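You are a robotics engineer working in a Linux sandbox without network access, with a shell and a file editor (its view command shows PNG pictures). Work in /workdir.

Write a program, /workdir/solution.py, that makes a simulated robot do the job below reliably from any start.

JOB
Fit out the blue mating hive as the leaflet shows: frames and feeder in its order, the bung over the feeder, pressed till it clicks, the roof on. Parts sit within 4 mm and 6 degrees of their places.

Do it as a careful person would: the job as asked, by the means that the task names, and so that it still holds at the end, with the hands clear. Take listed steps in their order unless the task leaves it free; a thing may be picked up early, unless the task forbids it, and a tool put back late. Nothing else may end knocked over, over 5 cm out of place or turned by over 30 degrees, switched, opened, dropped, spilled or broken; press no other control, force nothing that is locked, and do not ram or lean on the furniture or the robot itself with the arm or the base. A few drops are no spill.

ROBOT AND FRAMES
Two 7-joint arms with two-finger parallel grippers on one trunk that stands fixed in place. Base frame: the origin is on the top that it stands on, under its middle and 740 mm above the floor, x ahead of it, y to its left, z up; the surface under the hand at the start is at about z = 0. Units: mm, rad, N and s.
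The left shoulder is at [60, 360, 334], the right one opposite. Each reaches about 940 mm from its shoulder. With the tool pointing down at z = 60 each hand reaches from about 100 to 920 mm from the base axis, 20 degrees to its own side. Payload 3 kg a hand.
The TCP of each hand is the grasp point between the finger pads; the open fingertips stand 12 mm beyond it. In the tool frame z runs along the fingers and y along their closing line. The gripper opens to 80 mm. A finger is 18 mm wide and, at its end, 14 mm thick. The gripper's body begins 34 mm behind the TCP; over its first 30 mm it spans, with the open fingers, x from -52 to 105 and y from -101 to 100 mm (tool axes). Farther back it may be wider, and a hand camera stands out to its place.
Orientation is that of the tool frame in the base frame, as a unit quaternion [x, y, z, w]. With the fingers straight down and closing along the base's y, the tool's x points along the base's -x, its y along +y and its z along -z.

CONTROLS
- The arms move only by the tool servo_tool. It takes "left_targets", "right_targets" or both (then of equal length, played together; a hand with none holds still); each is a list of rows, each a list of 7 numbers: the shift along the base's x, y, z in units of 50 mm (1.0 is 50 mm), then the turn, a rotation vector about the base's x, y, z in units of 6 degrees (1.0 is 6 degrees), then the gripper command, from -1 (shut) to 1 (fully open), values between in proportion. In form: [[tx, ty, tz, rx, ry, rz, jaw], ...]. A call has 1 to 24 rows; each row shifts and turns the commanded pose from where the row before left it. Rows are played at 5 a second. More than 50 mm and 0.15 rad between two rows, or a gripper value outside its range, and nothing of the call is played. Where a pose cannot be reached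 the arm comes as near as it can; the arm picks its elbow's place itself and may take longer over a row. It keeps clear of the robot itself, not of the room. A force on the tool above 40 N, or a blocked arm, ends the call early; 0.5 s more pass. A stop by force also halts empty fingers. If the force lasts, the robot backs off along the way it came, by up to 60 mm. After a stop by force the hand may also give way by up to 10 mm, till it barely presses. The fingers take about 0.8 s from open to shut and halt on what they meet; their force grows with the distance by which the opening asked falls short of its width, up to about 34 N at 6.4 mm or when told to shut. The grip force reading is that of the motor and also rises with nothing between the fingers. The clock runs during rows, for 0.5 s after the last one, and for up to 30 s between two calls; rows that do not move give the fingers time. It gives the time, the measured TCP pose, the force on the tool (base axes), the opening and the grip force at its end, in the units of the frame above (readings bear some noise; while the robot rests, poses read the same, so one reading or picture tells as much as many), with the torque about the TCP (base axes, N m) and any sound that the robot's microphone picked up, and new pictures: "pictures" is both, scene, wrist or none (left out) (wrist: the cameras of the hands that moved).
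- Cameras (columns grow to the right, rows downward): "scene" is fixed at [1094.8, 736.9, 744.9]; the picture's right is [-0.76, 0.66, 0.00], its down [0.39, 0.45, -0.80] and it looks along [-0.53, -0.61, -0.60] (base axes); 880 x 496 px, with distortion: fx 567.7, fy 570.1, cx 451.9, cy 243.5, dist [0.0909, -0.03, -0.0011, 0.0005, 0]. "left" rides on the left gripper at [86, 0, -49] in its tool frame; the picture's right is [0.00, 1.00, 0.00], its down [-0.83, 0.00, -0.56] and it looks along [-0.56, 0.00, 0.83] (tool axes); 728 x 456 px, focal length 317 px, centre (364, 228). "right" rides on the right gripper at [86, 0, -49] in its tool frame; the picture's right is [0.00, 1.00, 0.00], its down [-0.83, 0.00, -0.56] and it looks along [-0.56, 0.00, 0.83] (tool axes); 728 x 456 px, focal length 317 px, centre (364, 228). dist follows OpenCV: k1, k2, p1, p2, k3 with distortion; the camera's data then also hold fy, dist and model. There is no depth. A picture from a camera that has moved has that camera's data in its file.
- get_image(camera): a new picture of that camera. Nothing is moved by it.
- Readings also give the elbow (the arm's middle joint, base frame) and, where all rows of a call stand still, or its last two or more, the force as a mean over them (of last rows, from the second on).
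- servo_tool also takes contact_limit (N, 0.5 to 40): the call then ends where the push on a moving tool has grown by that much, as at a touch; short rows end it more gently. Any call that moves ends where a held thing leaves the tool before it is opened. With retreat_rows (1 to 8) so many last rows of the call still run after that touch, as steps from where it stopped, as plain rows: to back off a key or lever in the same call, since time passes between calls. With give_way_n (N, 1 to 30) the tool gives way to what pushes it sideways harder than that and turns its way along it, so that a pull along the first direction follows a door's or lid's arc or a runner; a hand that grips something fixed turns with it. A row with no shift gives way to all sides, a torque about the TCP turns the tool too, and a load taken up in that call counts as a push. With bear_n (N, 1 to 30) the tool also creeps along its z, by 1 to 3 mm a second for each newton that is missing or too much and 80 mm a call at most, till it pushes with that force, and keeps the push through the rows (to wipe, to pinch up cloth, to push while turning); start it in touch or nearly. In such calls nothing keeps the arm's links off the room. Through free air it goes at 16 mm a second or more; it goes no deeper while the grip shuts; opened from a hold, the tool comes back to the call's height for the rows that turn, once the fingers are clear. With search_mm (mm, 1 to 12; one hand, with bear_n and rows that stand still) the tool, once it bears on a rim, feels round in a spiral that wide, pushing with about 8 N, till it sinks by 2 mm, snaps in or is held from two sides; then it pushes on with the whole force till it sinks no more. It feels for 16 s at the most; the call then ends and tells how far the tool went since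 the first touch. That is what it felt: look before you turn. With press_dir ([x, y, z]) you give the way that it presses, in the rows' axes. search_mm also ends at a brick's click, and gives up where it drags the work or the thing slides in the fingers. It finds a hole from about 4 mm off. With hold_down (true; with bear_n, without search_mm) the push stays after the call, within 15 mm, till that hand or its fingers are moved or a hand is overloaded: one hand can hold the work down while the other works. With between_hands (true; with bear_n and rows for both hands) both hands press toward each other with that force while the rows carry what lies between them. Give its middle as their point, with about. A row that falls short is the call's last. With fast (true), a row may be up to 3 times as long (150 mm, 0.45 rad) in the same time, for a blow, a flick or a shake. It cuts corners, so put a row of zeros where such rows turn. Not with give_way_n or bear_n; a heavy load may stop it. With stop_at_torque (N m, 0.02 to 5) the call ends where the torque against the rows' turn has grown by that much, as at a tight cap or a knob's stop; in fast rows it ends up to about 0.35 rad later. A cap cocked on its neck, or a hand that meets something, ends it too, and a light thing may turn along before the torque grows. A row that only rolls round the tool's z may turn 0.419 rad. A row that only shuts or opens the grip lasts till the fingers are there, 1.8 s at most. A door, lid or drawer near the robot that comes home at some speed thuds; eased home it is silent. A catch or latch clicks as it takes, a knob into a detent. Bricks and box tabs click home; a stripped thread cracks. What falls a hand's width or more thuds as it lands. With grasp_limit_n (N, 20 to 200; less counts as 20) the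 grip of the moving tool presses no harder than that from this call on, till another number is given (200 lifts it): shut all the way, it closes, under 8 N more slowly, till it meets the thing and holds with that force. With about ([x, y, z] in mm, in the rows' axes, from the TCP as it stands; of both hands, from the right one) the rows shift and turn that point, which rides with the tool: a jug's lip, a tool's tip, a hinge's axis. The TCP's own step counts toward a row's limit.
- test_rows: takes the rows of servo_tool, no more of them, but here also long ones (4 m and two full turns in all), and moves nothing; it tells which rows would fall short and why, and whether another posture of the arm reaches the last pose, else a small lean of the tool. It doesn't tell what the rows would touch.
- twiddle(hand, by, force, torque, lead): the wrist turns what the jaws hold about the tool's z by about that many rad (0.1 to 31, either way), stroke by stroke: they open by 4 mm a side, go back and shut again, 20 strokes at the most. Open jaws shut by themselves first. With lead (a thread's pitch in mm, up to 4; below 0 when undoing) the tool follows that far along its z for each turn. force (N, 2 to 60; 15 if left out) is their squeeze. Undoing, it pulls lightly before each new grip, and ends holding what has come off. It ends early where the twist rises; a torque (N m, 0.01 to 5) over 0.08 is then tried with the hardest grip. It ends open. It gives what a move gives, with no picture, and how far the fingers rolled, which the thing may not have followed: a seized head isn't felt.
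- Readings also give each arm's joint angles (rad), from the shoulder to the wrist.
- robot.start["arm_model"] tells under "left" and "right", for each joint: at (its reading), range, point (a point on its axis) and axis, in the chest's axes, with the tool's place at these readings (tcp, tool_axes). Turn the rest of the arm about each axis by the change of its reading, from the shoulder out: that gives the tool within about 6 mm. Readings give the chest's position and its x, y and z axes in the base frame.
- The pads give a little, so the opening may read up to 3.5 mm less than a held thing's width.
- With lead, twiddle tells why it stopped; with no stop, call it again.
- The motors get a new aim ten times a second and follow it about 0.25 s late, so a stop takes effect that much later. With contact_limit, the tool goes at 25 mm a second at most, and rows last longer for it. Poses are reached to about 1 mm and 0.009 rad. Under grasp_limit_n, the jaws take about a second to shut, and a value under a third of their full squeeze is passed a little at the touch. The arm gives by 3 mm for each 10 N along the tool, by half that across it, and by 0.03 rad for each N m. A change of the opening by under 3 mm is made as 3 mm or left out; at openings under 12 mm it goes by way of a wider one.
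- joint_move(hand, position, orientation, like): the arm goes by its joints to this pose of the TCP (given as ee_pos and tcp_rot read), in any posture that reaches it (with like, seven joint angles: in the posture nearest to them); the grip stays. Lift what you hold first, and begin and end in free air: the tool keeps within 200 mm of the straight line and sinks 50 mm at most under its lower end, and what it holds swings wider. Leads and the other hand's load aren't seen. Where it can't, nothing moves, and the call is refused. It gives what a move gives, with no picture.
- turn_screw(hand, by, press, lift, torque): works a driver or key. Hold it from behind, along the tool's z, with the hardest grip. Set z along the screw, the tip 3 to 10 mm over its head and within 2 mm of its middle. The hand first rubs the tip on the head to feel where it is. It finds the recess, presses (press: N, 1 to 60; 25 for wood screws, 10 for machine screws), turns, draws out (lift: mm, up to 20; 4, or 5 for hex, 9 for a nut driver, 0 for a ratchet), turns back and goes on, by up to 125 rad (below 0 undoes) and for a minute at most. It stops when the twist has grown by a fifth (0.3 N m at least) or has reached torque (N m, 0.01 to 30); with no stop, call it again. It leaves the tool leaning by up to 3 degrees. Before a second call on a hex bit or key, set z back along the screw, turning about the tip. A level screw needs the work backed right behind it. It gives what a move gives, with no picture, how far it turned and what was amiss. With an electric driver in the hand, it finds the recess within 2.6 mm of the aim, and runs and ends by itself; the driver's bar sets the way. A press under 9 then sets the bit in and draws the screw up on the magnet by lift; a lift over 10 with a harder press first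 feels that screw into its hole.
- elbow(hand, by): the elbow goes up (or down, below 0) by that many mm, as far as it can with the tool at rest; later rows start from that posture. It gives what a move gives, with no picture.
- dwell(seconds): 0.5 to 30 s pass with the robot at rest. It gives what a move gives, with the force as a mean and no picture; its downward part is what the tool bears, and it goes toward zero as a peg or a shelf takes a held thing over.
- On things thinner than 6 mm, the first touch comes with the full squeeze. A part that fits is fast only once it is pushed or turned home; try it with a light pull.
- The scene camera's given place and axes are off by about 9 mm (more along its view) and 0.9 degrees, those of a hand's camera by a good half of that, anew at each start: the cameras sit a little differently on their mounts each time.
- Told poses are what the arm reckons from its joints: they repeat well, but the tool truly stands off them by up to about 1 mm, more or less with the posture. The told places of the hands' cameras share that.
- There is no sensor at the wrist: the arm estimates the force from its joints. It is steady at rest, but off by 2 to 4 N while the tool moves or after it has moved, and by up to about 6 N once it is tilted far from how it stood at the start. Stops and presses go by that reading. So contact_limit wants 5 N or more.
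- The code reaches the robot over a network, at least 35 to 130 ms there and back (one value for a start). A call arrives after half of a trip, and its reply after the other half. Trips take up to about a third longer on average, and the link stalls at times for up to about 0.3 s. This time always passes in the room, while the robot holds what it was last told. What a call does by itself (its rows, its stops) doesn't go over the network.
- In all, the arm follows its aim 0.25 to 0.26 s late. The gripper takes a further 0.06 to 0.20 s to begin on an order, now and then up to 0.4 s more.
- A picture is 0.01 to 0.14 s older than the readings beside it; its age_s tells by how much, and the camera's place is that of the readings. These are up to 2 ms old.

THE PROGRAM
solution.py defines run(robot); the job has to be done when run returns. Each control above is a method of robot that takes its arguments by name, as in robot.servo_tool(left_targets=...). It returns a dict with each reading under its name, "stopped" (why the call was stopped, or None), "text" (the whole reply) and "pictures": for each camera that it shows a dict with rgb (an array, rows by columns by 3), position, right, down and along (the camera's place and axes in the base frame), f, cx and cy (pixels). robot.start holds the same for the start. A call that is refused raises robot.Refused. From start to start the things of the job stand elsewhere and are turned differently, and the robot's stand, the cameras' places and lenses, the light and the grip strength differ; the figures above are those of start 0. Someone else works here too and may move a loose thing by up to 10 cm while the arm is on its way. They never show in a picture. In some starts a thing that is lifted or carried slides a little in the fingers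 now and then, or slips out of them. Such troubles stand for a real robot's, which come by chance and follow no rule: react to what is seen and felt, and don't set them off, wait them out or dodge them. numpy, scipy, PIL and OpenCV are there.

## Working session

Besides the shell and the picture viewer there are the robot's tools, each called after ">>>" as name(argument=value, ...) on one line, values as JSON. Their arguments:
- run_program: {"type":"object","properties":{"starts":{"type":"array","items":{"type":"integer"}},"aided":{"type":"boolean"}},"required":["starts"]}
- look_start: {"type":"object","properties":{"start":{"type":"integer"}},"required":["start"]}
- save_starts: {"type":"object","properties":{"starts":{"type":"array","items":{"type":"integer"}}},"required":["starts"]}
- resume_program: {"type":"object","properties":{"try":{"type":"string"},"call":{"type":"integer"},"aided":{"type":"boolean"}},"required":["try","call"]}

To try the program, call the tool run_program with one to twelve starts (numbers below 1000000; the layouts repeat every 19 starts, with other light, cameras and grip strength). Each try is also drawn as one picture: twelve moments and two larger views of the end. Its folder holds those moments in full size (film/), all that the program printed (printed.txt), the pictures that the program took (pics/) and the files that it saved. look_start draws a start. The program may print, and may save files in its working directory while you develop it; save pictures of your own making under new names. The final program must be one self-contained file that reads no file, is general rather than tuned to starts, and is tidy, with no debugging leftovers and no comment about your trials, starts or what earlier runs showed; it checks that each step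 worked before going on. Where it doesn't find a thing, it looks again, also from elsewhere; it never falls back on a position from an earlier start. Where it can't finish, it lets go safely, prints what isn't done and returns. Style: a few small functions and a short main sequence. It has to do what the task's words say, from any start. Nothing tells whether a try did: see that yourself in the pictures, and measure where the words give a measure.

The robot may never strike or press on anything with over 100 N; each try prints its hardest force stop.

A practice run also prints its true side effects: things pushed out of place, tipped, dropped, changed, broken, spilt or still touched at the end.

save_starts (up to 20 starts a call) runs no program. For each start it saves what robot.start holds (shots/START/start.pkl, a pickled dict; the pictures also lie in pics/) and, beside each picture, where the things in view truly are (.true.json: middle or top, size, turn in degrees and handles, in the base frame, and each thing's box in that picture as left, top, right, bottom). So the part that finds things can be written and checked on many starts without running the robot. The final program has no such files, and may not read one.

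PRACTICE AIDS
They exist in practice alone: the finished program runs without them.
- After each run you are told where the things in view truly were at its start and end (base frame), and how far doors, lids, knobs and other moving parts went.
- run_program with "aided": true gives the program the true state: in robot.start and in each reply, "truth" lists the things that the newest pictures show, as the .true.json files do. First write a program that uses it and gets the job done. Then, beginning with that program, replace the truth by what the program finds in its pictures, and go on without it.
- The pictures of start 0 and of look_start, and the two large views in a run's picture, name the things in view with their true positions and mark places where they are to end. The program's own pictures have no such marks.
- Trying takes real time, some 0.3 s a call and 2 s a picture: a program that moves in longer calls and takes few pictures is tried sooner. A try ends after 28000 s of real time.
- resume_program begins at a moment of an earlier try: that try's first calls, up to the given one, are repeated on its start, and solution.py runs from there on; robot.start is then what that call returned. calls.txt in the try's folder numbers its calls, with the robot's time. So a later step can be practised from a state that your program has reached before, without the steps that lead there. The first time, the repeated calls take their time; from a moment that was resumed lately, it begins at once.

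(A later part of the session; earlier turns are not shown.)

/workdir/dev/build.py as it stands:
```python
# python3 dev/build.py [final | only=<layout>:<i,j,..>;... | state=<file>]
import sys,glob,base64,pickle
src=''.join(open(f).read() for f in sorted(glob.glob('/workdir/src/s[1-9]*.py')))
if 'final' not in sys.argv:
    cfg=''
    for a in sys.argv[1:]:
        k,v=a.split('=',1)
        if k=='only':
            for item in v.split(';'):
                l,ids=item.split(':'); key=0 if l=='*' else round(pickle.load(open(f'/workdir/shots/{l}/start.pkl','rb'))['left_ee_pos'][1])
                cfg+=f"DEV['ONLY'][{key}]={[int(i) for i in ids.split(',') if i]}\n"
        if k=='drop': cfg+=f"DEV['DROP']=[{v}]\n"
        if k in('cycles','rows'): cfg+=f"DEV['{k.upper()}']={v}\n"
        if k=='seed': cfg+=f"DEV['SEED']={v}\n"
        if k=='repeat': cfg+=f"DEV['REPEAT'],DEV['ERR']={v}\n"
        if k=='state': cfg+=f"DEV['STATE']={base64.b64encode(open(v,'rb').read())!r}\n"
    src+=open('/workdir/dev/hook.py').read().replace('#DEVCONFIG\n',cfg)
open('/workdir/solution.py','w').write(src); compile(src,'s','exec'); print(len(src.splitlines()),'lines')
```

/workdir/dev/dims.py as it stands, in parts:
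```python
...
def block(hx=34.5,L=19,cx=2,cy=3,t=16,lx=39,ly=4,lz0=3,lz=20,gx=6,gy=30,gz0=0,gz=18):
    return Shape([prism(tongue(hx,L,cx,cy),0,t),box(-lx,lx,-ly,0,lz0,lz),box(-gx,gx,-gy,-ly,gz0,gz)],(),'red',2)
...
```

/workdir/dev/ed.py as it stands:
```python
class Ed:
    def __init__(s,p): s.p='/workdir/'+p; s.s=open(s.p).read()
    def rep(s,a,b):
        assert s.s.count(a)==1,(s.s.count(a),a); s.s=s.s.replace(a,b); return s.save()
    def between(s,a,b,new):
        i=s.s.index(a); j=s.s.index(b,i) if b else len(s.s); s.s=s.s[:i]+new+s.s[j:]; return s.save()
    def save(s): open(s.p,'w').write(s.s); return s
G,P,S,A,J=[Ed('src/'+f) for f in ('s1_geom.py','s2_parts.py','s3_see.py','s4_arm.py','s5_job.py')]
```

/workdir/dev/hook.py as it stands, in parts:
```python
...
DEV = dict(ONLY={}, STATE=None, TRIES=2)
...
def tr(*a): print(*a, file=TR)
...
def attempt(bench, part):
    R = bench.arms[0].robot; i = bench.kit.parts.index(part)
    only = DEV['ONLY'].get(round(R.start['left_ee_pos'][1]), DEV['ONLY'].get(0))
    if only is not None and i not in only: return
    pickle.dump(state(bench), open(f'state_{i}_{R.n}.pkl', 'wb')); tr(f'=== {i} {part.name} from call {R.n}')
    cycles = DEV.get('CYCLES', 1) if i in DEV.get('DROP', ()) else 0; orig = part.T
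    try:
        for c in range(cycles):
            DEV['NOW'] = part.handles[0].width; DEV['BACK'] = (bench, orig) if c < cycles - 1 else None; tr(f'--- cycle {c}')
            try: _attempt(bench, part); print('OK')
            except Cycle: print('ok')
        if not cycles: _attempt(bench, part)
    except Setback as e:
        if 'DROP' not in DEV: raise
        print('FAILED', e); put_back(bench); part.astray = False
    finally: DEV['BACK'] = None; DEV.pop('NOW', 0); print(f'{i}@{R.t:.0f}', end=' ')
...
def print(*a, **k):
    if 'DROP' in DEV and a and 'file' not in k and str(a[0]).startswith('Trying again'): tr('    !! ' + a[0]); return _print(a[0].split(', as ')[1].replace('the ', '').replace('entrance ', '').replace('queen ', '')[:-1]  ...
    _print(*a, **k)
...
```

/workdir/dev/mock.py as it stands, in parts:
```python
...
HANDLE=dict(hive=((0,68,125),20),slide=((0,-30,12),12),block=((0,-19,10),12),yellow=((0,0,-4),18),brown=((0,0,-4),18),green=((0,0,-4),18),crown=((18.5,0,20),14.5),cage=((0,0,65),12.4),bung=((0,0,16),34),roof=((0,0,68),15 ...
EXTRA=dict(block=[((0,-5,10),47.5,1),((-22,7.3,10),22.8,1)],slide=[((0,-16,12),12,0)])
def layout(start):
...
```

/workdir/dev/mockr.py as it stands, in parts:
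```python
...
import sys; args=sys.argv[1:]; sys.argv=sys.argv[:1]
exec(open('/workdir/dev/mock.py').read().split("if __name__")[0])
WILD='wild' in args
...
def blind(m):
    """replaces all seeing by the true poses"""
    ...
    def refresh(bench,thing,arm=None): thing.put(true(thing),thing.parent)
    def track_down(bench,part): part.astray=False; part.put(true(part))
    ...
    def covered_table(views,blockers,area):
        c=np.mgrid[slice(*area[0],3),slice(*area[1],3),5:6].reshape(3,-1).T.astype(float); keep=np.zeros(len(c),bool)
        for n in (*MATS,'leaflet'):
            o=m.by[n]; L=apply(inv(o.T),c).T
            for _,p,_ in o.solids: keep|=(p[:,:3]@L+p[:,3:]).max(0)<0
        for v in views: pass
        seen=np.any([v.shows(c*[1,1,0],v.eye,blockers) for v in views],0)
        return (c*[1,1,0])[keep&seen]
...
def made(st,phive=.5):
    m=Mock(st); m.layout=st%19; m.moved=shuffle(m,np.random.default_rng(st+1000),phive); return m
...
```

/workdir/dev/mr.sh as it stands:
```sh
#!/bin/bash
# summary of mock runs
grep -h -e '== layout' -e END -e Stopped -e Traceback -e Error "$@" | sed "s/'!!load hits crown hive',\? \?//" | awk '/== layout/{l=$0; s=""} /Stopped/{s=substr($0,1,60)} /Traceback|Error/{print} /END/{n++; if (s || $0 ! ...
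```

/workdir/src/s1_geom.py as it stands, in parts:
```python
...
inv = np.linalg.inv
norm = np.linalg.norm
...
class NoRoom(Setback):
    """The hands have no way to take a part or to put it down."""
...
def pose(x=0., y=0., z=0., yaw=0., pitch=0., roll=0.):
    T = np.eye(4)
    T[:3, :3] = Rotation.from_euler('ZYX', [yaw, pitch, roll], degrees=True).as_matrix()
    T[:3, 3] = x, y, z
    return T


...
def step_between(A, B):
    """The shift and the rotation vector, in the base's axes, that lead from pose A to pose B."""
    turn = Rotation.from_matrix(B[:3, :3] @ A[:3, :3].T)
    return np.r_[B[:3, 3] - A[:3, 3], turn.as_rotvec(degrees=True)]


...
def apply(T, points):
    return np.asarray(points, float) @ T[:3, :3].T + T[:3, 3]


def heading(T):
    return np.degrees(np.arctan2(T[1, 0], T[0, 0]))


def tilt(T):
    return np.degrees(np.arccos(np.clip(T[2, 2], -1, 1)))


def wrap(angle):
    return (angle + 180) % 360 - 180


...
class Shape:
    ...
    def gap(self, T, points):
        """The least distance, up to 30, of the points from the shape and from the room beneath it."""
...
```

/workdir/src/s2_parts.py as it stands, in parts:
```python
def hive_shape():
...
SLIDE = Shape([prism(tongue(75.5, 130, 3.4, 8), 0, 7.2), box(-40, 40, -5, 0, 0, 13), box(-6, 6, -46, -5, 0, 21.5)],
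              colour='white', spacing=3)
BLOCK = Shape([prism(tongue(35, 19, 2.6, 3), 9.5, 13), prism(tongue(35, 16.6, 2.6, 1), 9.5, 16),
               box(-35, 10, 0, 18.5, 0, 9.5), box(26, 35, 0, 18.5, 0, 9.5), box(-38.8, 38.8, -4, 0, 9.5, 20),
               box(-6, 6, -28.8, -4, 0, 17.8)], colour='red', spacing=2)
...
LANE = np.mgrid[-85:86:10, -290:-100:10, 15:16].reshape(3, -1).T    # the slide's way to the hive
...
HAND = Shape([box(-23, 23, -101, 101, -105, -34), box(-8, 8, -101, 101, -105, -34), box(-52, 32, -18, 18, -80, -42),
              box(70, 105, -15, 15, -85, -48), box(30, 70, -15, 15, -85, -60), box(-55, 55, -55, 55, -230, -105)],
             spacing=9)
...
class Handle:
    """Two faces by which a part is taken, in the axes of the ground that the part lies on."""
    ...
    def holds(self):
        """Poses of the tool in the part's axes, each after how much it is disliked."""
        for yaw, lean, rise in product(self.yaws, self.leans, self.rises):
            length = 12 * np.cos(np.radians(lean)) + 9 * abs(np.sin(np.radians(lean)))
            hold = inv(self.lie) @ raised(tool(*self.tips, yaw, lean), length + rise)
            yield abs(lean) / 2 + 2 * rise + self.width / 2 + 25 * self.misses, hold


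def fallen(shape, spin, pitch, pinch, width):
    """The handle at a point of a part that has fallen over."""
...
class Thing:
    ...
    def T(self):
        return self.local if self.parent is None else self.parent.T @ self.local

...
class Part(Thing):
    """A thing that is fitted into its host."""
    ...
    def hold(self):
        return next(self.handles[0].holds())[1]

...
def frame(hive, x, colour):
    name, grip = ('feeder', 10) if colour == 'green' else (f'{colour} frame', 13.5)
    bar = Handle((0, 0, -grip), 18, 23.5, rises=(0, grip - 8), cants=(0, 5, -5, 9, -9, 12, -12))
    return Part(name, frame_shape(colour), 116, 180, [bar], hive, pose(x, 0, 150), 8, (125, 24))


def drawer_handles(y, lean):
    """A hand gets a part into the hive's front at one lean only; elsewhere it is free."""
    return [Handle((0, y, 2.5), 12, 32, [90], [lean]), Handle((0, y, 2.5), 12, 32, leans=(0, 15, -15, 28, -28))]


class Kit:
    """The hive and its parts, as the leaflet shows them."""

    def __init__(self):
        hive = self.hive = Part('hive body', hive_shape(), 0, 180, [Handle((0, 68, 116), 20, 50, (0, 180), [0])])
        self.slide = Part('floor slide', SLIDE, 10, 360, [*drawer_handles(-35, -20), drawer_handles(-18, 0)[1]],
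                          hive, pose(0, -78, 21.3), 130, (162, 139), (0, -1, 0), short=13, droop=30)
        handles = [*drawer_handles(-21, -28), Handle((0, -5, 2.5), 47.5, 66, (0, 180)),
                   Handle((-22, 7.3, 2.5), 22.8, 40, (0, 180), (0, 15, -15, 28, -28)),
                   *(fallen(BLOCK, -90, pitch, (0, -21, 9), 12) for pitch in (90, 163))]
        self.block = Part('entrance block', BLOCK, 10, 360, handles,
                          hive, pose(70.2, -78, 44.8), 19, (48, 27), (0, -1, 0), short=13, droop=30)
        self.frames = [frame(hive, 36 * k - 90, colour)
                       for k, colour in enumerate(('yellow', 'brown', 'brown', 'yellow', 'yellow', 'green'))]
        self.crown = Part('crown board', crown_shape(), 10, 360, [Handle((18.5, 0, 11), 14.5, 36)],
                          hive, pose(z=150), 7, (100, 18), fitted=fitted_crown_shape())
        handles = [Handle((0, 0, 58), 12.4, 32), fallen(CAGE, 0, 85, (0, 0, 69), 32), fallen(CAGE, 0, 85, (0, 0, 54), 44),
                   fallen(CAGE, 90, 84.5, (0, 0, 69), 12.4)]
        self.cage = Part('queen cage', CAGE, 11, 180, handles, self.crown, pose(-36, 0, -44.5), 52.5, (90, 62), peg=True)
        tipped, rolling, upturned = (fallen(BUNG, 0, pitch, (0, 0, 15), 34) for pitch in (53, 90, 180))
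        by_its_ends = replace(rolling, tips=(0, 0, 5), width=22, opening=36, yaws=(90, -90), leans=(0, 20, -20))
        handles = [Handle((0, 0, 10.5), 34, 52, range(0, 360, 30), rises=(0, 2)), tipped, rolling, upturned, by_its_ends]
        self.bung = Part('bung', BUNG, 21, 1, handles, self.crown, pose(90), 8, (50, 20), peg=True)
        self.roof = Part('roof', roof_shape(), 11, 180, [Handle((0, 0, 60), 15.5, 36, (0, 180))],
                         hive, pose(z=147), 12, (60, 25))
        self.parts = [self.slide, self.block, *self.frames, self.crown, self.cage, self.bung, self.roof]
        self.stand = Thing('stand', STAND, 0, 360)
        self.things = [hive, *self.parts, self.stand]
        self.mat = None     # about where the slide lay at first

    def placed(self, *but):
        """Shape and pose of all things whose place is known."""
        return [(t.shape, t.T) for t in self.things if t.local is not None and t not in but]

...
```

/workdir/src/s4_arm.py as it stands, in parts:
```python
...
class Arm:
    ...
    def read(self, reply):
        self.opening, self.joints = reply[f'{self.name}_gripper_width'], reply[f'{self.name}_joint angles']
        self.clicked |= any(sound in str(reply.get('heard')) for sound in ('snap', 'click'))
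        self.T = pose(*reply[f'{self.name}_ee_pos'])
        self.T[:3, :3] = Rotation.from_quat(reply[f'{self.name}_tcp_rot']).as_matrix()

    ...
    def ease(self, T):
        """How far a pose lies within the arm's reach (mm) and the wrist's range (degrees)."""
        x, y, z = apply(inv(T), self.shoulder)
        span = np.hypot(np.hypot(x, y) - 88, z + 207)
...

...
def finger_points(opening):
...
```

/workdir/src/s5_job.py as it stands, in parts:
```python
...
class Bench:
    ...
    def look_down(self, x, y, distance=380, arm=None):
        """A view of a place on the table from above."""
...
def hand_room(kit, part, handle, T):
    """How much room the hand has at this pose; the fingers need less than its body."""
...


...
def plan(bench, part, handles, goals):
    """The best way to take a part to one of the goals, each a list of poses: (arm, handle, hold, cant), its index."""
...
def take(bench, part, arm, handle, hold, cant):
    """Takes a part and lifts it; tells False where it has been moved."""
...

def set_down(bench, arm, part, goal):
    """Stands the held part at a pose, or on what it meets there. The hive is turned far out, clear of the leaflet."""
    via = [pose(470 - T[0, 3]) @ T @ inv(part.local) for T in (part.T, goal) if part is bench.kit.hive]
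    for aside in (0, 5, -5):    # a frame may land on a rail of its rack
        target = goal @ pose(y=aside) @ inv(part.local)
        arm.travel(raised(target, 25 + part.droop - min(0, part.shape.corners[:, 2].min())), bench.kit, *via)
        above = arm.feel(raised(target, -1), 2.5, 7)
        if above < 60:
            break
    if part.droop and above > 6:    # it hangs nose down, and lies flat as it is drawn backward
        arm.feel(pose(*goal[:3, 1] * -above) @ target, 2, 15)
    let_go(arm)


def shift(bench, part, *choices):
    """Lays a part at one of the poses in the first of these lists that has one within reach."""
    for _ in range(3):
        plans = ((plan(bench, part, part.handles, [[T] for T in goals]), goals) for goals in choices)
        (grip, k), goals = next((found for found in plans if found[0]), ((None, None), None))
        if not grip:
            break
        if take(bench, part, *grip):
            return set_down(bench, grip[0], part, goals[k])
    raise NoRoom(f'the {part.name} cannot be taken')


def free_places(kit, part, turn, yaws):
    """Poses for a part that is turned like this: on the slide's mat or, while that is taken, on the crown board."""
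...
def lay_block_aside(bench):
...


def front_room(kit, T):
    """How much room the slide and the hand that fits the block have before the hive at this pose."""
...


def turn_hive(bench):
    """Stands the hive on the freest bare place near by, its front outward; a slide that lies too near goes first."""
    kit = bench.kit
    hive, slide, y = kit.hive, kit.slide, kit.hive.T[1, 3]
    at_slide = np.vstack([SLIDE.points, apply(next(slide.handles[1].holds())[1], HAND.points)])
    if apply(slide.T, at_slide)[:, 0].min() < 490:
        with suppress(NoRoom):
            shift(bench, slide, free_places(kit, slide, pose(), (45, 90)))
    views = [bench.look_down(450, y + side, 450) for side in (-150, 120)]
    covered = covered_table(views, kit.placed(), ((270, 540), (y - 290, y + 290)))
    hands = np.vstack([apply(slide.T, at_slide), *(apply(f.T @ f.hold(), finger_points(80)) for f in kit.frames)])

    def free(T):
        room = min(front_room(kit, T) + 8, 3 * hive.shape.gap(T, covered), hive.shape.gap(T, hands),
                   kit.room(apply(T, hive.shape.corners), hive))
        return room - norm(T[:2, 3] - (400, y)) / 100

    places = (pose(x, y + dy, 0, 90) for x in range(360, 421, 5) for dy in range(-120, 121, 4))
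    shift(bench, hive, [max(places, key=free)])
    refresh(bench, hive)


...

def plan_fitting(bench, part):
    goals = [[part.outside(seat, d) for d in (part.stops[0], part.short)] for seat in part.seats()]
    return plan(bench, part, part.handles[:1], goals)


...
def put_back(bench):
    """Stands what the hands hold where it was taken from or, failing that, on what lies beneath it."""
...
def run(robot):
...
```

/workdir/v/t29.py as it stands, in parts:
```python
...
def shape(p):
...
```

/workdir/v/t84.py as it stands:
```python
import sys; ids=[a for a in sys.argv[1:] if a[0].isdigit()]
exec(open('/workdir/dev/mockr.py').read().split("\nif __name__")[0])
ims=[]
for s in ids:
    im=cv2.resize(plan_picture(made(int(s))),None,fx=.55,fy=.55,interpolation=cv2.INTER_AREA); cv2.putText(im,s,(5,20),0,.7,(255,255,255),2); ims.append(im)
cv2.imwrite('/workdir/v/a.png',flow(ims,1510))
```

```bash
cd /workdir && cat > /tmp/e.py <<'EOF'
exec(open('/workdir/dev/ed.py').read())
P.between("def drawer_handles(y, lean):","class Kit:",'''def drawer_handles(y, lean, *others):
    """A hand gets a part into the hive's front at one lean only; elsewhere it is free, also to take other faces."""
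    free = [((0, y, 2.5), 12, 32, (90, -90)), *others]
    return [Handle((0, y, 2.5), 12, 32, [90], [lean]), *(Handle(*faces, (0, 15, -15, 28, -28, -42)) for faces in free)]


''')
P.between("        self.slide = Part(","        self.frames = [",'''        handles = drawer_handles(-35, -20, ((0, -18, 2.5), 12, 32, (90, -90)), ((0, -23, 9), 46, 62, (0, 180)))
        self.slide = Part('floor slide', SLIDE, 10, 360, handles,
                          hive, pose(0, -78, 21.3), 130, (162, 139), (0, -1, 0), short=13, droop=30)
        handles = drawer_handles(-21, -28, ((0, -5, 2.5), 47.5, 66, (0, 180)), ((-22, 7.3, 2.5), 22.8, 40, (0, 180)))
        handles += [fallen(BLOCK, -90, pitch, (0, -21, 9), 12) for pitch in (90, 163)]
        self.block = Part('entrance block', BLOCK, 10, 360, handles,
                          hive, pose(70.2, -78, 44.8), 19, (48, 27), (0, -1, 0), short=13, droop=30)
''')
J.rep('''def set_down(bench, arm, part, goal):
    """Stands the held part at a pose, or on what it meets there. The hive is turned far out, clear of the leaflet."""
    via = [pose(470 - T[0, 3]) @ T @ inv(part.local) for T in (part.T, goal) if part is bench.kit.hive]
''','''def detour(kit, part, goal):
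    """Poses on a part's way to a goal: the hive is turned far out, where it is clear of the leaflet."""
    return [pose(470 - T[0, 3], 0, 60) @ T for T in (part.T, goal) if part is kit.hive]


def set_down(bench, arm, part, goal):
    """Stands the held part at a pose, or on what it meets there."""
    via = [T @ inv(part.local) for T in detour(bench.kit, part, goal)]
''')
J.rep('''        plans = ((plan(bench, part, part.handles, [[T] for T in goals]), goals) for goals in choices)
        (grip, k), goals = next((found for found in plans if found[0]), ((None, None), None))
        if not grip:
            break
        if take(bench, part, *grip):
            return set_down(bench, grip[0], part, goals[k])
    raise NoRoom(f'the {part.name} cannot be taken')
''','''        plans = ((plan(bench, part, part.handles, [[T, *detour(bench.kit, part, T)] for T in goals]), goals)
                 for goals in choices)
        (grip, k), goals = next((found for found in plans if found[0]), ((None, None), None))
        if not grip:
            break
        if take(bench, part, *grip):
            return set_down(bench, grip[0], part, goals[k])
    raise NoRoom(f'the {part.name} cannot be taken')
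''')
J.between("def turn_hive(bench):","def plan_fitting(",'''def move_hive(bench):
    """Stands the hive on the freest bare place near by, its front outward; a slide that lies too near goes first."""
    kit = bench.kit
    hive, y = kit.hive, kit.hive.T[1, 3]

    def taken_up_by(part):
        return apply(part.T, np.vstack([part.shape.points, apply(next(part.handles[1].holds())[1], HAND.points)]))

    if taken_up_by(kit.slide)[:, 0].min() < 490:
        with suppress(NoRoom):
            shift(bench, kit.slide, free_places(kit, kit.slide, pose(), (45, 90)))
    views = [bench.look_down(450, y + side, 450) for side in (-150, 120)]
    covered = covered_table(views, kit.placed(), ((270, 540), (y - 290, y + 290)))
    hands = np.vstack([taken_up_by(kit.slide), taken_up_by(kit.block),
                       *(apply(frame.T @ frame.hold(), finger_points(80)) for frame in kit.frames)])

    def free(T):
        room = min(front_room(kit, T) + 8, 3 * hive.shape.gap(T, covered), hive.shape.gap(T, hands),
                   kit.room(apply(T, hive.shape.corners), hive))
        return room - norm(T[:2, 3] - (400, y)) / 100

    spots = list(product(range(360, 421, 5), y + np.arange(-120, 121, 4)))
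    shift(bench, hive, *([max((pose(*spot, 0, yaw) for spot in spots), key=free)] for yaw in (90, 75, 105)))
    refresh(bench, hive)


def clear_front(bench):
    """Makes room for the slide: the block on the crown board, the hive's front turned outward and far enough back."""
    kit = bench.kit
    with suppress(NoRoom):
        lay_block_aside(bench)
    cramped = not all(plan(bench, part, part.handles, [[part.T]]) for part in (kit.slide, kit.block))
    if cramped or abs(wrap(heading(kit.hive.T) - 90)) > 20 or front_room(kit, kit.hive.T) < -4:
        move_hive(bench)
    if BLOCK.gap(kit.block.T, apply(kit.hive.T, LANE)) < 5:
        lay_block_aside(bench)


''')
M=Ed('dev/mock.py')
M.rep("slide=[((0,-16,12),12,0)]","slide=[((0,-16,12),12,0),((0,-23,16),46,1)]")
EOF
python3 /tmp/e.py && python3 dev/build.py
export OMP_NUM_THREADS=1
(timeout 560 python3 dev/mockr.py fast wild upto=2 208 220 225 226 227 235 245 252 > v/m1.txt 2>&1 &
(timeout 400 python3 dev/mockr.py fast wild upto=2 259 264 269 271 272 279 203 212; timeout 200 python3 dev/mockr.py fast upto=2 hive=.25 303 318 348 349 367 370) > v/m2.txt 2>&1; wait); dev/mr.sh v/m1.txt v/m2.txt; grep END v/m1.txt | cut -c1-60
```

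```text
1534 lines
== layout 220 11 ['slide [596 -96] -22', 'block [673  72] 138', 'roof [ 477 -498] 1', 'cage [ 642 -247] -115']
      Stopped, as the floor slide cannot be taken. Not fitted: flo seated 0 warn []
== layout 226 17 ['hive [321  39] -78', 'block [658  98] -135', 'roof [ 552 -521] 163', 'cage [ 581 -363] -95']
      Stopped, as the hive body cannot be taken. Not fitted: floor seated 0 warn []
== layout 245 17 ['hive [321  49] -127', 'block [512 108] -139', 'crown [556 377] 85', 'roof [ 593 -421] 179', 'cage [ 665 -228] 130']
       seated 2 warn ['!!hand hits rack']
== layout 259 12 ['block [546 272] 1', 'roof [ 611 -210] 23', 'cage [613 -78] 99']
       seated 2 warn ['!!hand hits slide']
== layout 264 17 ['slide [612 -84] -120', 'block [557  33] -0', 'crown [555 403] 85', 'roof [ 504 -482] 16', 'cage [ 519 -328] 0']
      Stopped, as the entrance block cannot be taken. Not fitted:  seated 0 warn []
== layout 303 18 ['hive [341 275] -36', 'slide [598 108] 105', 'block [604 319] -130', 'crown [600 621] -101', 'roof [ 571 -231] 17', 'cage [638 -38] 5']
      Stopped, as the hive body cannot be taken. Not fitted: floor seated 0 warn []
== layout 349 7 ['hive [304 256] -5', 'slide [610  95] 171', 'block [535 301] 106', 'roof [ 421 -275] 72', 'cage [ 632 -135] -46']
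      Stopped, as the hive body cannot be taken. Not fitted: floor seated 0 warn []
== layout 370 9 ['hive [313 259] -5', 'slide [594  90] -169', 'block [634 233] 94', 'crown [608 548] 98', 'roof [ 553 -297] 87', 'cage [608 -61] -4']
      Stopped, as the hive body cannot be taken. Not fitted: floor seated 0 warn []
22 layouts
END 208 sim 120 calls 57 pics 0 real 11 seated 2 warn []
END 220 sim 37 calls 15 pics 0 real 12 seated 0 warn []
END 225 sim 139 calls 62 pics 0 real 8 seated 2 warn []
END 226 sim 138 calls 47 pics 8 real 62 seated 0 warn []
END 227 sim 148 calls 68 pics 2 real 19 seated 2 warn []
END 235 sim 126 calls 57 pics 0 real 8 seated 2 warn []
END 245 sim 182 calls 78 pics 2 real 21 seated 2 warn ['!!ha
END 252 sim 175 calls 79 pics 2 real 35 seated 2 warn []
```

```bash
cd /workdir && export OMP_NUM_THREADS=1; python3 v/t84.py hive=.25 303 349 370; sed -i 's/made(int(s))/made(int(s),next((float(a[5:]) for a in args if a.startswith("hive=")),.5))/' v/t84.py; python3 v/t84.py hive=.25 303 349 370; cat v/m1.txt v/m2.txt | cut -c1-150 | awk '/== layout (226|245|303|349|370|259)/{p=1} /END/{p=0} p' | grep -v Trying
```

```text
== layout 226 17 ['hive [321  39] -78', 'block [658  98] -135', 'roof [ 552 -521] 163', 'cage [ 581 -363] -95']
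   MOCK t=18 grip left block [-2.  -0.1  4.3] [-45.  -0.   0.]
   MOCK t=31 down block [564. 263.  17.] 90 drop -1.3
Stopped, as the hive body cannot be taken. Not fitted: floor slide, entrance block, yellow frame, brown frame, brown frame, yellow frame, yellow frame
== layout 245 17 ['hive [321  49] -127', 'block [512 108] -139', 'crown [556 377] 85', 'roof [ 593 -421] 179', 'cage [ 665 -228] 130']
   MOCK t=32 grip left hive [0.1 0.5 2.8] [53. -0.  0.]
   MOCK t=45 down hive [411. -60.  -1.] 90 drop -1.2
   MOCK t=54 grip left block [ 3.3 -0.4  6. ] [-139.  -28.   -0.]
   MOCK t=67 !!hand hits rack
   MOCK t=71 down block [543. 293.  17.] 90 drop -0.9
   MOCK t=71 !!hand hits rack
   MOCK t=82 grip left slide [5.  0.1 2.7] [-86.   0.   0.]
   MOCK t=93 down slide [607.   6.   9.] 15 drop -1.2
   MOCK t=113 grip right slide [-3.  -0.4  6.4] [105. -20.   0.]
   MOCK t=131 seat slide 0.0 [  0.1 -12.6   0.2   0.1   0.1   0. ]
   MOCK t=158 grip left block [1.8 0.1 7.4] [-180.  -28.    0.]
   MOCK t=168 seat block 70.2 [  0.1 -13.1  -0.   -0.1  -0.    0.1]
== layout 259 12 ['block [546 272] 1', 'roof [ 611 -210] 23', 'cage [613 -78] 99']
   MOCK t=19 !!hand hits slide
   MOCK t=20 grip left block [-0.4  0.   4.6] [-179.   -0.   -0.]
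   MOCK t=32 down block [599. 449.  17.] 90 drop -1.1
   MOCK t=41 grip left slide [-12.4  -0.1   2.7] [-91.  -0.  -0.]
   MOCK t=53 down slide [625. 151.   9.] 45 drop -0.8
   MOCK t=64 grip left slide [-2.8 -0.2  5.8] [135. -20.  -0.]
   MOCK t=82 seat slide 0.0 [  0.1 -12.2  -0.1   0.    0.1  -0.1]
   MOCK t=96 grip left block [2.  0.1 7.7] [-180.  -28.   -0.]
   MOCK t=106 seat block 70.2 [  0.2 -12.7   0.4   0.1  -0.   -0. ]
== layout 303 18 ['hive [341 275] -36', 'slide [598 108] 105', 'block [604 319] -130', 'crown [600 621] -101', 'roof [ 571 -231] 17', 'cage [638 -38] 
   MOCK t=20 grip left block [-0.   0.1  4.5] [-130.   -0.   -0.]
   MOCK t=35 down block [611. 705.  17.] 90 drop -0.6
Stopped, as the hive body cannot be taken. Not fitted: floor slide, entrance block, yellow frame, brown frame, brown frame, yellow frame, yellow frame
== layout 349 7 ['hive [304 256] -5', 'slide [610  95] 171', 'block [535 301] 106', 'roof [ 421 -275] 72', 'cage [ 632 -135] -46']
   MOCK t=19 grip left block [-1.5 -0.2  7.6] [16. 28.  0.]
   MOCK t=29 down block [600. 459.  17.] 90 drop -1.3
Stopped, as the hive body cannot be taken. Not fitted: floor slide, entrance block, yellow frame, brown frame, brown frame, yellow frame, yellow frame
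== layout 370 9 ['hive [313 259] -5', 'slide [594  90] -169', 'block [634 233] 94', 'crown [608 548] 98', 'roof [ 553 -297] 87', 'cage [608 -61] -4']
   MOCK t=18 grip left block [ 2.4 -0.1  4.3] [ 4. -0. -0.]
   MOCK t=29 down block [615. 463.  17.] 90 drop -1.0
   MOCK t=37 grip left slide [-4.7  0.2  2.7] [-79.  -0.   0.]
   MOCK t=50 down slide [637. 135.   9.] 90 drop -0.9
Stopped, as the hive body cannot be taken. Not fitted: floor slide, entrance block, yellow frame, brown frame, brown frame, yellow frame, yellow frame
```

View /workdir/v/a.png

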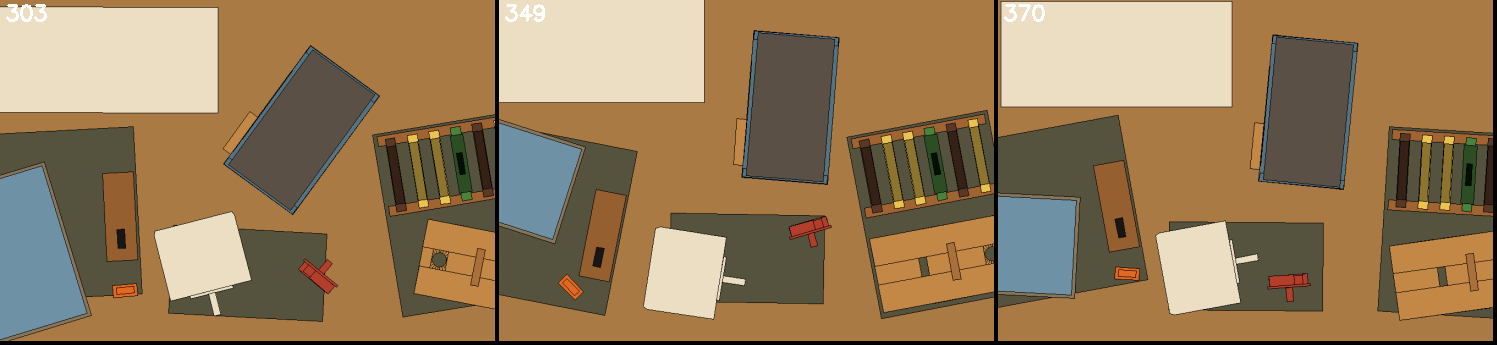

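```bash
cd /workdir && cat > /tmp/e.py <<'EOF'
exec(open('/workdir/dev/ed.py').read())
P.rep("""        hive = self.hive = Part('hive body', hive_shape(), 0, 180, [Handle((0, 68, 116), 20, 50, (0, 180), [0])])
""","""        walls = [Handle((0, y, 116), 20, 50, (0, 180), [0]) for y in (68, -68)]
        hive = self.hive = Part('hive body', hive_shape(), 0, 180, walls)
""")
M=Ed('dev/mock.py')
M.rep("EXTRA=dict(","EXTRA=dict(hive=[((0,-68,125),20,1)],")
EOF
python3 /tmp/e.py && python3 dev/build.py
export OMP_NUM_THREADS=1
(timeout 560 python3 dev/mockr.py fast wild upto=2 226 245 252 227 > v/m1.txt 2>&1 &
timeout 500 python3 dev/mockr.py fast upto=2 hive=.25 303 318 348 349 367 370 > v/m2.txt 2>&1; wait); dev/mr.sh v/m1.txt v/m2.txt; grep -h 'hive' v/m1.txt v/m2.txt | grep MOCK | cut -c1-80
```

```text
1535 lines
== layout 226 17 ['hive [321  39] -78', 'block [658  98] -135', 'roof [ 552 -521] 163', 'cage [ 581 -363] -95']
      Stopped, as the hive body cannot be taken. Not fitted: floor seated 0 warn []
== layout 245 17 ['hive [321  49] -127', 'block [512 108] -139', 'crown [556 377] 85', 'roof [ 593 -421] 179', 'cage [ 665 -228] 130']
       seated 2 warn ['!!hand hits rack']
10 layouts
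   MOCK t=43 grip right hive [-0.2  0.2  3.1] [-128.    0.   -0.]
   MOCK t=56 down hive [410. -61.  -1.] 90 drop -1.2
   MOCK t=77 grip left hive [ 0.2 -0.3  2.9] [-14.   0.   0.]
   MOCK t=89 down hive [390. 201.  -1.] 90 drop -1.2
   MOCK t=68 grip left hive [-0.1  0.2  3.2] [166.   0.   0.]
   MOCK t=79 down hive [389. 229.  -0.] 90 drop -0.5
   MOCK t=54 grip left hive [-0.1 -0.2  2.9] [144.  -0.   0.]
   MOCK t=66 down hive [395. 227.  -1.] 90 drop -0.8
   MOCK t=70 grip left hive [-0.3 -0.4  2.9] [170.   0.  -0.]
   MOCK t=82 down hive [390. 239.  -1.] 90 drop -1.1
   MOCK t=79 grip right hive [ 0.1 -0.2  3.1] [-35.   0.   0.]
   MOCK t=91 down hive [400. 251.  -1.] 90 drop -0.8
   MOCK t=55 grip right hive [-0.3  0.   3. ] [-5. -0. -0.]
   MOCK t=67 down hive [395. 172.  -1.] 90 drop -0.9
   MOCK t=46 grip left hive [0.1 0.2 2.9] [-176.   -0.   -0.]
   MOCK t=56 down hive [405. 225.  -1.] 90 drop -1.0
   MOCK t=78 grip right hive [-0.1 -0.1  3.3] [-6.  0. -0.]
   MOCK t=89 down hive [390. 208.  -1.] 90 drop -1.1
```

```bash
cd /workdir && export OMP_NUM_THREADS=1; cat > v/t85.py <<'EOF'
import sys; sys.argv=['x','wild']
exec(open('/workdir/dev/mockr.py').read().split("\nif __name__")[0])
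m=made(226); blind(m); _plan=plan
def plan(bench,part,handles,goals):
    r=_plan(bench,part,handles,goals); kit=bench.kit
    if part is kit.hive:
        print('goal',goals[0][0][:2,3],heading(goals[0][0]))
        for h in handles:
            for d,hold in h.holds():
                Ts=[T@hold for T in [part.T,*goals[0]]]
                print('  ',h.tips,np.array([hand_room(kit,part,h,T) for T in Ts]).round(),*[np.array([a.ease(T) for T in Ts]).round() for a in bench.arms])
        if heading(goals[0][0])>100: sys.exit()
    return r
run(m)
EOF
python3 v/t85.py
```

```text
   MOCK t=18 grip left block [-2.  -0.1  4.3] [-45.  -0.   0.]
   MOCK t=31 down block [564. 263.  17.] 90 drop -1.3
goal [390.   37.1] 89.99999999999999
   (0, 68, 116) [30 30 30 30] [151. -14. 160. -18.] [-14. 148.  -4. 156.]
   (0, 68, 116) [30 30 30 30] [-11. 143. -20. 158.] [154.  -8. 144. -16.]
   (0, -68, 116) [30 30 30 30] [117. -14. 149.  -9.] [-15. 160. -11. 155.]
   (0, -68, 116) [30 30 30 30] [  6. 154.  -9. 149.] [155. -20. 151. -15.]
goal [395.   29.1] 75.0
   (0, 68, 116) [30 30 30 30] [151.  -9. 160.  -2.] [-14. 134.  -4. 140.]
   (0, 68, 116) [30 30 30 30] [-11. 140. -20. 142.] [154.   6. 144.  -0.]
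   (0, -68, 116) [30 30 30 30] [117.  -1. 149.   4.] [-15. 147. -11. 152.]
   (0, -68, 116) [30 30 30 30] [  6. 141.  -9. 136.] [155.  -7. 151. -12.]
goal [360.    5.1] 105.00000000000001
   (0, 68, 116) [30 30 30 30] [151.   8. 160.  -3.] [-14. 146.  -4. 145.]
   (0, 68, 116) [30 30 30 30] [-11. 132. -20. 143.] [154. -16. 144.  -5.]
   (0, -68, 116) [30 30 30 30] [117.  -7. 149. -15.] [-15. 146. -11. 139.]
   (0, -68, 116) [30 30 30 30] [  6. 147.  -9. 155.] [155.  -6. 151.   1.]
```

```bash
cd /workdir && cat > /tmp/e.py <<'EOF'
exec(open('/workdir/dev/ed.py').read())
J.rep("for yaw in (90, 75, 105)","for yaw in (90, 73, 107)")
B=Ed('dev/build.py')
B.rep("        if k=='seed'","        if k=='test': cfg+=f\"DEV['TEST']={open(v).read()!r}\\n\"\n        if k=='seed'")
H=Ed('dev/hook.py')
H.rep("    only = DEV['ONLY'].get(round(","    if DEV.get('TEST') and i == 0: exec(DEV['TEST'], {**globals(), 'bench': bench, 'kit': bench.kit, 'R': R})\n    only = DEV['ONLY'].get(round(")
EOF
python3 /tmp/e.py
cat > dev/test_handles.py <<'EOF'
def trial(part, k, leans, goals, name):
    keep = part.handles; part.handles = [replace(keep[k], leans=leans)]; tr(f'=== trial {name}')
    try:
        shift(bench, part, goals()); was = part.T; track_down(bench, part); print(name, step_between(was, part.T)[[0, 1, 2, 5]], 'tilt %.0f' % tilt(part.T))
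    except Setback as e:
        print(name, 'FAILED', e); put_back(bench); track_down(bench, part)
    part.handles = keep
b, s = kit.block, kit.slide
trial(b, 3, [0], lambda: free_places(kit, b, pose(), [0]), 'block side 0')
trial(b, 1, [-42], lambda: free_places(kit, b, pose(), [90, 45, 135]), 'block -42')
trial(b, 3, [28, -28], lambda: free_places(kit, b, pose(), [90]), 'block side 28')
trial(s, 3, [0], lambda: free_places(kit, s, pose(), [0, 180]), 'slide long 0')
trial(s, 3, [28, -28], lambda: free_places(kit, s, pose(), [45, 135]), 'slide long 28')
trial(s, 2, [-42], lambda: free_places(kit, s, pose(), [90, 60]), 'slide near -42')
EOF
python3 dev/build.py test=dev/test_handles.py 'only=*:0,1'
```

```text
1538 lines
```

>>> run_program(starts=[2,7])

```text
start 2: the program ran to its end; ended at 385 s after 136 calls; force stops 0; side effects: none; picture: runs/025_start2/film.png
truly, at the start (base frame, mm): hive body middle [416.0, -93.0, 79.0], turned 90.0 degrees; floor slide middle [612.0, -145.0, 21.0], turned 2.0 degrees; entrance block middle [612.0, -1.0, 20.0], turned 92.0 degrees; yellow wax frame middle [394.0, 207.0, 69.0], turned 92.0 degrees; brown comb frame middle [397.0, 127.0, 69.0], turned 92.0 degrees; brown comb frame middle [392.0, 287.0, 69.0], turned 92.0 degrees; yellow wax frame middle [391.0, 327.0, 69.0], turned 92.0 degrees; yellow wax frame middle [395.0, 167.0, 69.0], turned 92.0 degrees; frame feeder middle [393.0, 247.0, 69.0], turned 92.0 degrees; crown board middle [602.0, 291.0, 24.0], turned 98.0 degrees; queen cage middle [649.0, -331.0, 46.0], turned 85.0 degrees; hive roof middle [494.0, -543.0, 49.0], turned 94.0 degrees; cork bung middle [486.0, -342.0, 32.0], turned 96.0 degrees; front hive board middle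 [611.0, -99.0, 5.0], turned 92.0 degrees; right hive board middle [484.0, 230.0, 54.0], turned 92.0 degrees; left hive board middle [536.0, -445.0, 33.0], turned 96.0 degrees
truly, at the end (base frame, mm): hive body middle [415.0, -92.0, 79.0], turned 91.0 degrees; floor slide middle [442.0, -91.0, 31.0], turned 91.0 degrees; entrance block middle [489.0, -22.0, 54.0], turned 91.0 degrees; yellow wax frame middle [394.0, 207.0, 69.0], turned 92.0 degrees; brown comb frame middle [397.0, 127.0, 69.0], turned 92.0 degrees; brown comb frame middle [392.0, 287.0, 69.0], turned 92.0 degrees; yellow wax frame middle [391.0, 327.0, 69.0], turned 92.0 degrees; yellow wax frame middle [395.0, 167.0, 69.0], turned 92.0 degrees; frame feeder middle [393.0, 247.0, 69.0], turned 92.0 degrees; crown board middle [602.0, 291.0, 24.0], turned 98.0 degrees; queen cage middle [649.0, -331.0, 46.0], turned 85.0 degrees; hive roof middle [494.0, -543.0, 49.0], turned 94.0 degrees; cork bung middle [486.0, -342.0, 32.0], turned 96.0 degrees; stone dish middle [420.0, 650.0, 146.0], turned 166.0 degrees; new carrot seed tin middle [230.0, 630.0, 141.0], turned 106.0 degrees; new spinach seed tin middle [230.0, 682.0, 141.0], turned 88.0 degrees
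block side 0 [-0.3 -0.9 -4.9 -0.3] tilt 0
block -42 FAILED the entrance block cannot be taken
block side 28 [ 0.3 -2.4 -0.3 -0.1] tilt 0
slide long 0 FAILED the floor slide cannot be taken
slide long 28 [-0.4  0.1  0.1  0.3] tilt 1
slide near -42 FAILED the floor slide cannot be taken
0@339 1@377

start 7: the program ran to its end; ended at 390 s after 134 calls; force stops 0; side effects: none; picture: runs/025_start7/film.png
truly, at the start (base frame, mm): hive body middle [389.0, 218.0, 79.0], turned 91.0 degrees; floor slide middle [619.0, 130.0, 21.0], turned 96.0 degrees; entrance block middle [671.0, 277.0, 20.0], turned -124.0 degrees; yellow wax frame middle [425.0, 494.0, 69.0], turned 101.0 degrees; brown comb frame middle [440.0, 415.0, 69.0], turned 101.0 degrees; brown comb frame middle [410.0, 572.0, 69.0], turned 101.0 degrees; yellow wax frame middle [402.0, 612.0, 69.0], turned 101.0 degrees; yellow wax frame middle [432.0, 455.0, 69.0], turned 101.0 degrees; frame feeder middle [417.0, 533.0, 69.0], turned 101.0 degrees; crown board middle [598.0, 547.0, 24.0], turned 101.0 degrees; queen cage middle [638.0, -107.0, 46.0], turned -90.0 degrees; hive roof middle [519.0, -253.0, 49.0], turned -24.0 degrees; cork bung middle [487.0, -61.0, 32.0], turned 80.0 degrees; right hive board middle [509.0, 530.0, 54.0], turned 101.0 degrees; front hive board middle [599.0, 193.0, 5.0], turned 85.0 degrees; left hive board middle [508.0, -174.0, 33.0], turned 80.0 degrees
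truly, at the end (base frame, mm): hive body middle [387.0, 218.0, 79.0], turned 92.0 degrees; floor slide middle [415.0, 218.0, 31.0], turned 92.0 degrees; entrance block middle [460.0, 290.0, 54.0], turned 92.0 degrees; yellow wax frame middle [425.0, 494.0, 69.0], turned 101.0 degrees; brown comb frame middle [440.0, 415.0, 69.0], turned 101.0 degrees; brown comb frame middle [410.0, 572.0, 69.0], turned 101.0 degrees; yellow wax frame middle [402.0, 612.0, 69.0], turned 101.0 degrees; yellow wax frame middle [432.0, 455.0, 69.0], turned 101.0 degrees; frame feeder middle [417.0, 533.0, 69.0], turned 101.0 degrees; crown board middle [598.0, 547.0, 24.0], turned 101.0 degrees; queen cage middle [638.0, -107.0, 46.0], turned -90.0 degrees; hive roof middle [519.0, -253.0, 49.0], turned -24.0 degrees; cork bung middle [487.0, -61.0, 32.0], turned 80.0 degrees; right hive board middle [509.0, 530.0, 54.0], turned 101.0 degrees
block side 0 [-0.0 -1.6 -4.4 -0.1] tilt 0
block -42 FAILED the entrance block cannot be taken
block side 28 FAILED the entrance block cannot be taken
slide long 0 [-0.4 -0.2 -0.2  0.1] tilt 0
slide long 28 [ 0.8  1.4 -1.9  0.8] tilt 1
slide near -42 FAILED the floor slide cannot be taken
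0@316 1@382
```

```bash
cd /workdir && cat > /tmp/e.py <<'EOF'
exec(open('/workdir/dev/ed.py').read())
P.rep("28, -28, -42)) for","28, -28, 40)) for")
EOF
python3 /tmp/e.py; awk '/trial block side 0/{p=1} /trial block -42/{p=0} p' runs/025_start2/trace.txt | cut -c1-170; cat dev/tr.sh
```

```text
=== trial block side 0
#29 t100 shift>take>send>park>travel r11 {'fast': True} [ 580.5 -361.0  450.3   44.9   -0.2    0.3] F [ 0.0  1.9 -1.1] w 80.1 
#30 t102 shift>take>send>park>travel r10 {'fast': True} [ 475.6 -599.2  449.4   14.9   -0.0   -0.0] F [-0.1  0.5 -2.0] w 80.1 
#31 t105 shift>take>send>travel l10 {'fast': True} [609.9 360.2 449.9 -45.0   0.1   0.1] F [-1.0  2.1  0.4] w 40.0 
#32 t107 shift>take>send>untwist l0 {'hand': 'left', 'position': [609.9, 360.2, 449.9], 'like': [0, 0, 0, 2.2, 0, 1, 0], 'orientation': [0.38291060081084766, 0.9237843215
#33 t111 shift>take>send>travel l15 {'fast': True} [602.0 -23.8  83.7 -86.8  -0.2  -0.0] F [2.5 1.6 1.5] w 40.0 
#34 shift>take>confirm PIC left
    put confirm entrance block [606.8  -0.0  10.4  92.5   0.1   0.9] mark 0.75
#35 t114 shift>take><genexpr>>reach_down>move l2  [600.5 -22.8  60.0 -87.9  -0.2  -0.0] F [0.9 1.1 1.7] w 40.0 
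#36 t116 shift>take><genexpr>>reach_down>feel l7 {'contact_limit': 9} [600.6 -21.7  24.9 -87.2  -0.2  -0.0] F [0.1 1.0 1.5] w 40.0 
#37 t117 shift>take>fingers l1  [600.7 -21.7  25.1 -87.2  -0.2  -0.0] F [0.3 1.0 1.9] w 22.1 
#38 t118 shift>take l3  [599.9 -21.5  49.3 -87.2  -0.2  -0.0] F [ 2.1  1.1 -1.1] w 22.1 
#39 t123 shift>set_down>travel l19  [593.0 217.8  86.9 179.9   0.2  -0.0] F [ 2.1 -0.5  1.3] w 22.1 
#40 t129 shift>set_down>feel l23 {'contact_limit': 7} [593.6 218.4  33.3 179.8   0.2  -0.0] F [0.7 0.1 3.0] w 22.1 {'stopped': "stopped in row 23 (left hand): the force o
#41 t130 shift>set_down>let_go>release>fingers l1  [593.6 218.4  33.2 179.8   0.2  -0.0] F [0.8 0.1 2.8] w 40.0 
#42 t131 shift>set_down>let_go>move l4  [592.9 217.5 103.5 179.8   0.2  -0.0] F [-0.3  0.6  1.1] w 40.0 
#43 t137 track_down>look_down>send>travel l21 {'fast': True} [631.6 206.4 300.0  -0.0  29.8  -0.1] F [-0.2  1.2 -0.8] w 80.1 
#44 track_down>look_down PIC left
#45 t141 track_down>look_again>look_down>send>travel l7 {'fast': True} [632.1 317.1 280.8   0.2  29.9   0.3] F [-0.1  0.7  0.8] w 80.1 
#46 track_down>look_again>look_down PIC left
    put track_down entrance block [614.7 210.1  14.0  -0.5  -0.2   0.2] mark 0.93
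#!/bin/bash
# compact trace: dev/tr.sh run from to
sed -E 's/"(left|right) joints allow[^]]*\],? ?//; s/.stops so far.: .[^N]*N.,? ?//; s/\{.fast.: True\}/fast/; s/\{.contact_limit.: ([0-9]+)\}/cl\1/; s/, .stopped in row [0-9]+ \([a-z ]*\).: ("[^"]*"|\x27[^\x27]*\x27)//; s/stopped in row ([0-9]+) \([a-z ]*\): /r\1 /; s/the force on the tool changed by as much as was asked[^"]*/TOUCH/; s/; the commanded pose[^\x27"]*//; s/\{\}//; s/ +/ /g; s/\[ /[/g; s/-0\.0([] ])/0\1/g; s/\.0([] ])/\1/g' /workdir/runs/$1*/trace.txt | awk -v a=${2:-0} -v b=${3:-9999} '/^#/{n=substr($1,2)+0} n>=a&&n<=b' | cut -c1-${W:-200}
```

```bash
cd /workdir && cat > dev/test_handles.py <<'EOF'
def trial(part, k, leans, goals, name):
    keep = part.handles; part.handles = [replace(keep[k], leans=leans)]; tr(f'=== trial {name}')
    try:
        shift(bench, part, goals()); was = part.T; track_down(bench, part); print(name, step_between(was, part.T)[[0, 1, 2, 5]], 'tilt %.0f' % tilt(part.T))
    except Setback as e:
        print(name, 'FAILED', e); put_back(bench); track_down(bench, part)
    part.handles = keep
b, s = kit.block, kit.slide
trial(b, 1, [40], lambda: free_places(kit, b, pose(), [90, 45, 135, 0, 180, -90]), 'block 40')
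trial(s, 2, [40], lambda: free_places(kit, s, pose(), [90, 60, 0, 180, 135]), 'slide near 40')
kit.hive.handles[0].misses = 2
EOF
python3 dev/build.py test=dev/test_handles.py 'only=*:0,1'
```

```text
1538 lines
```

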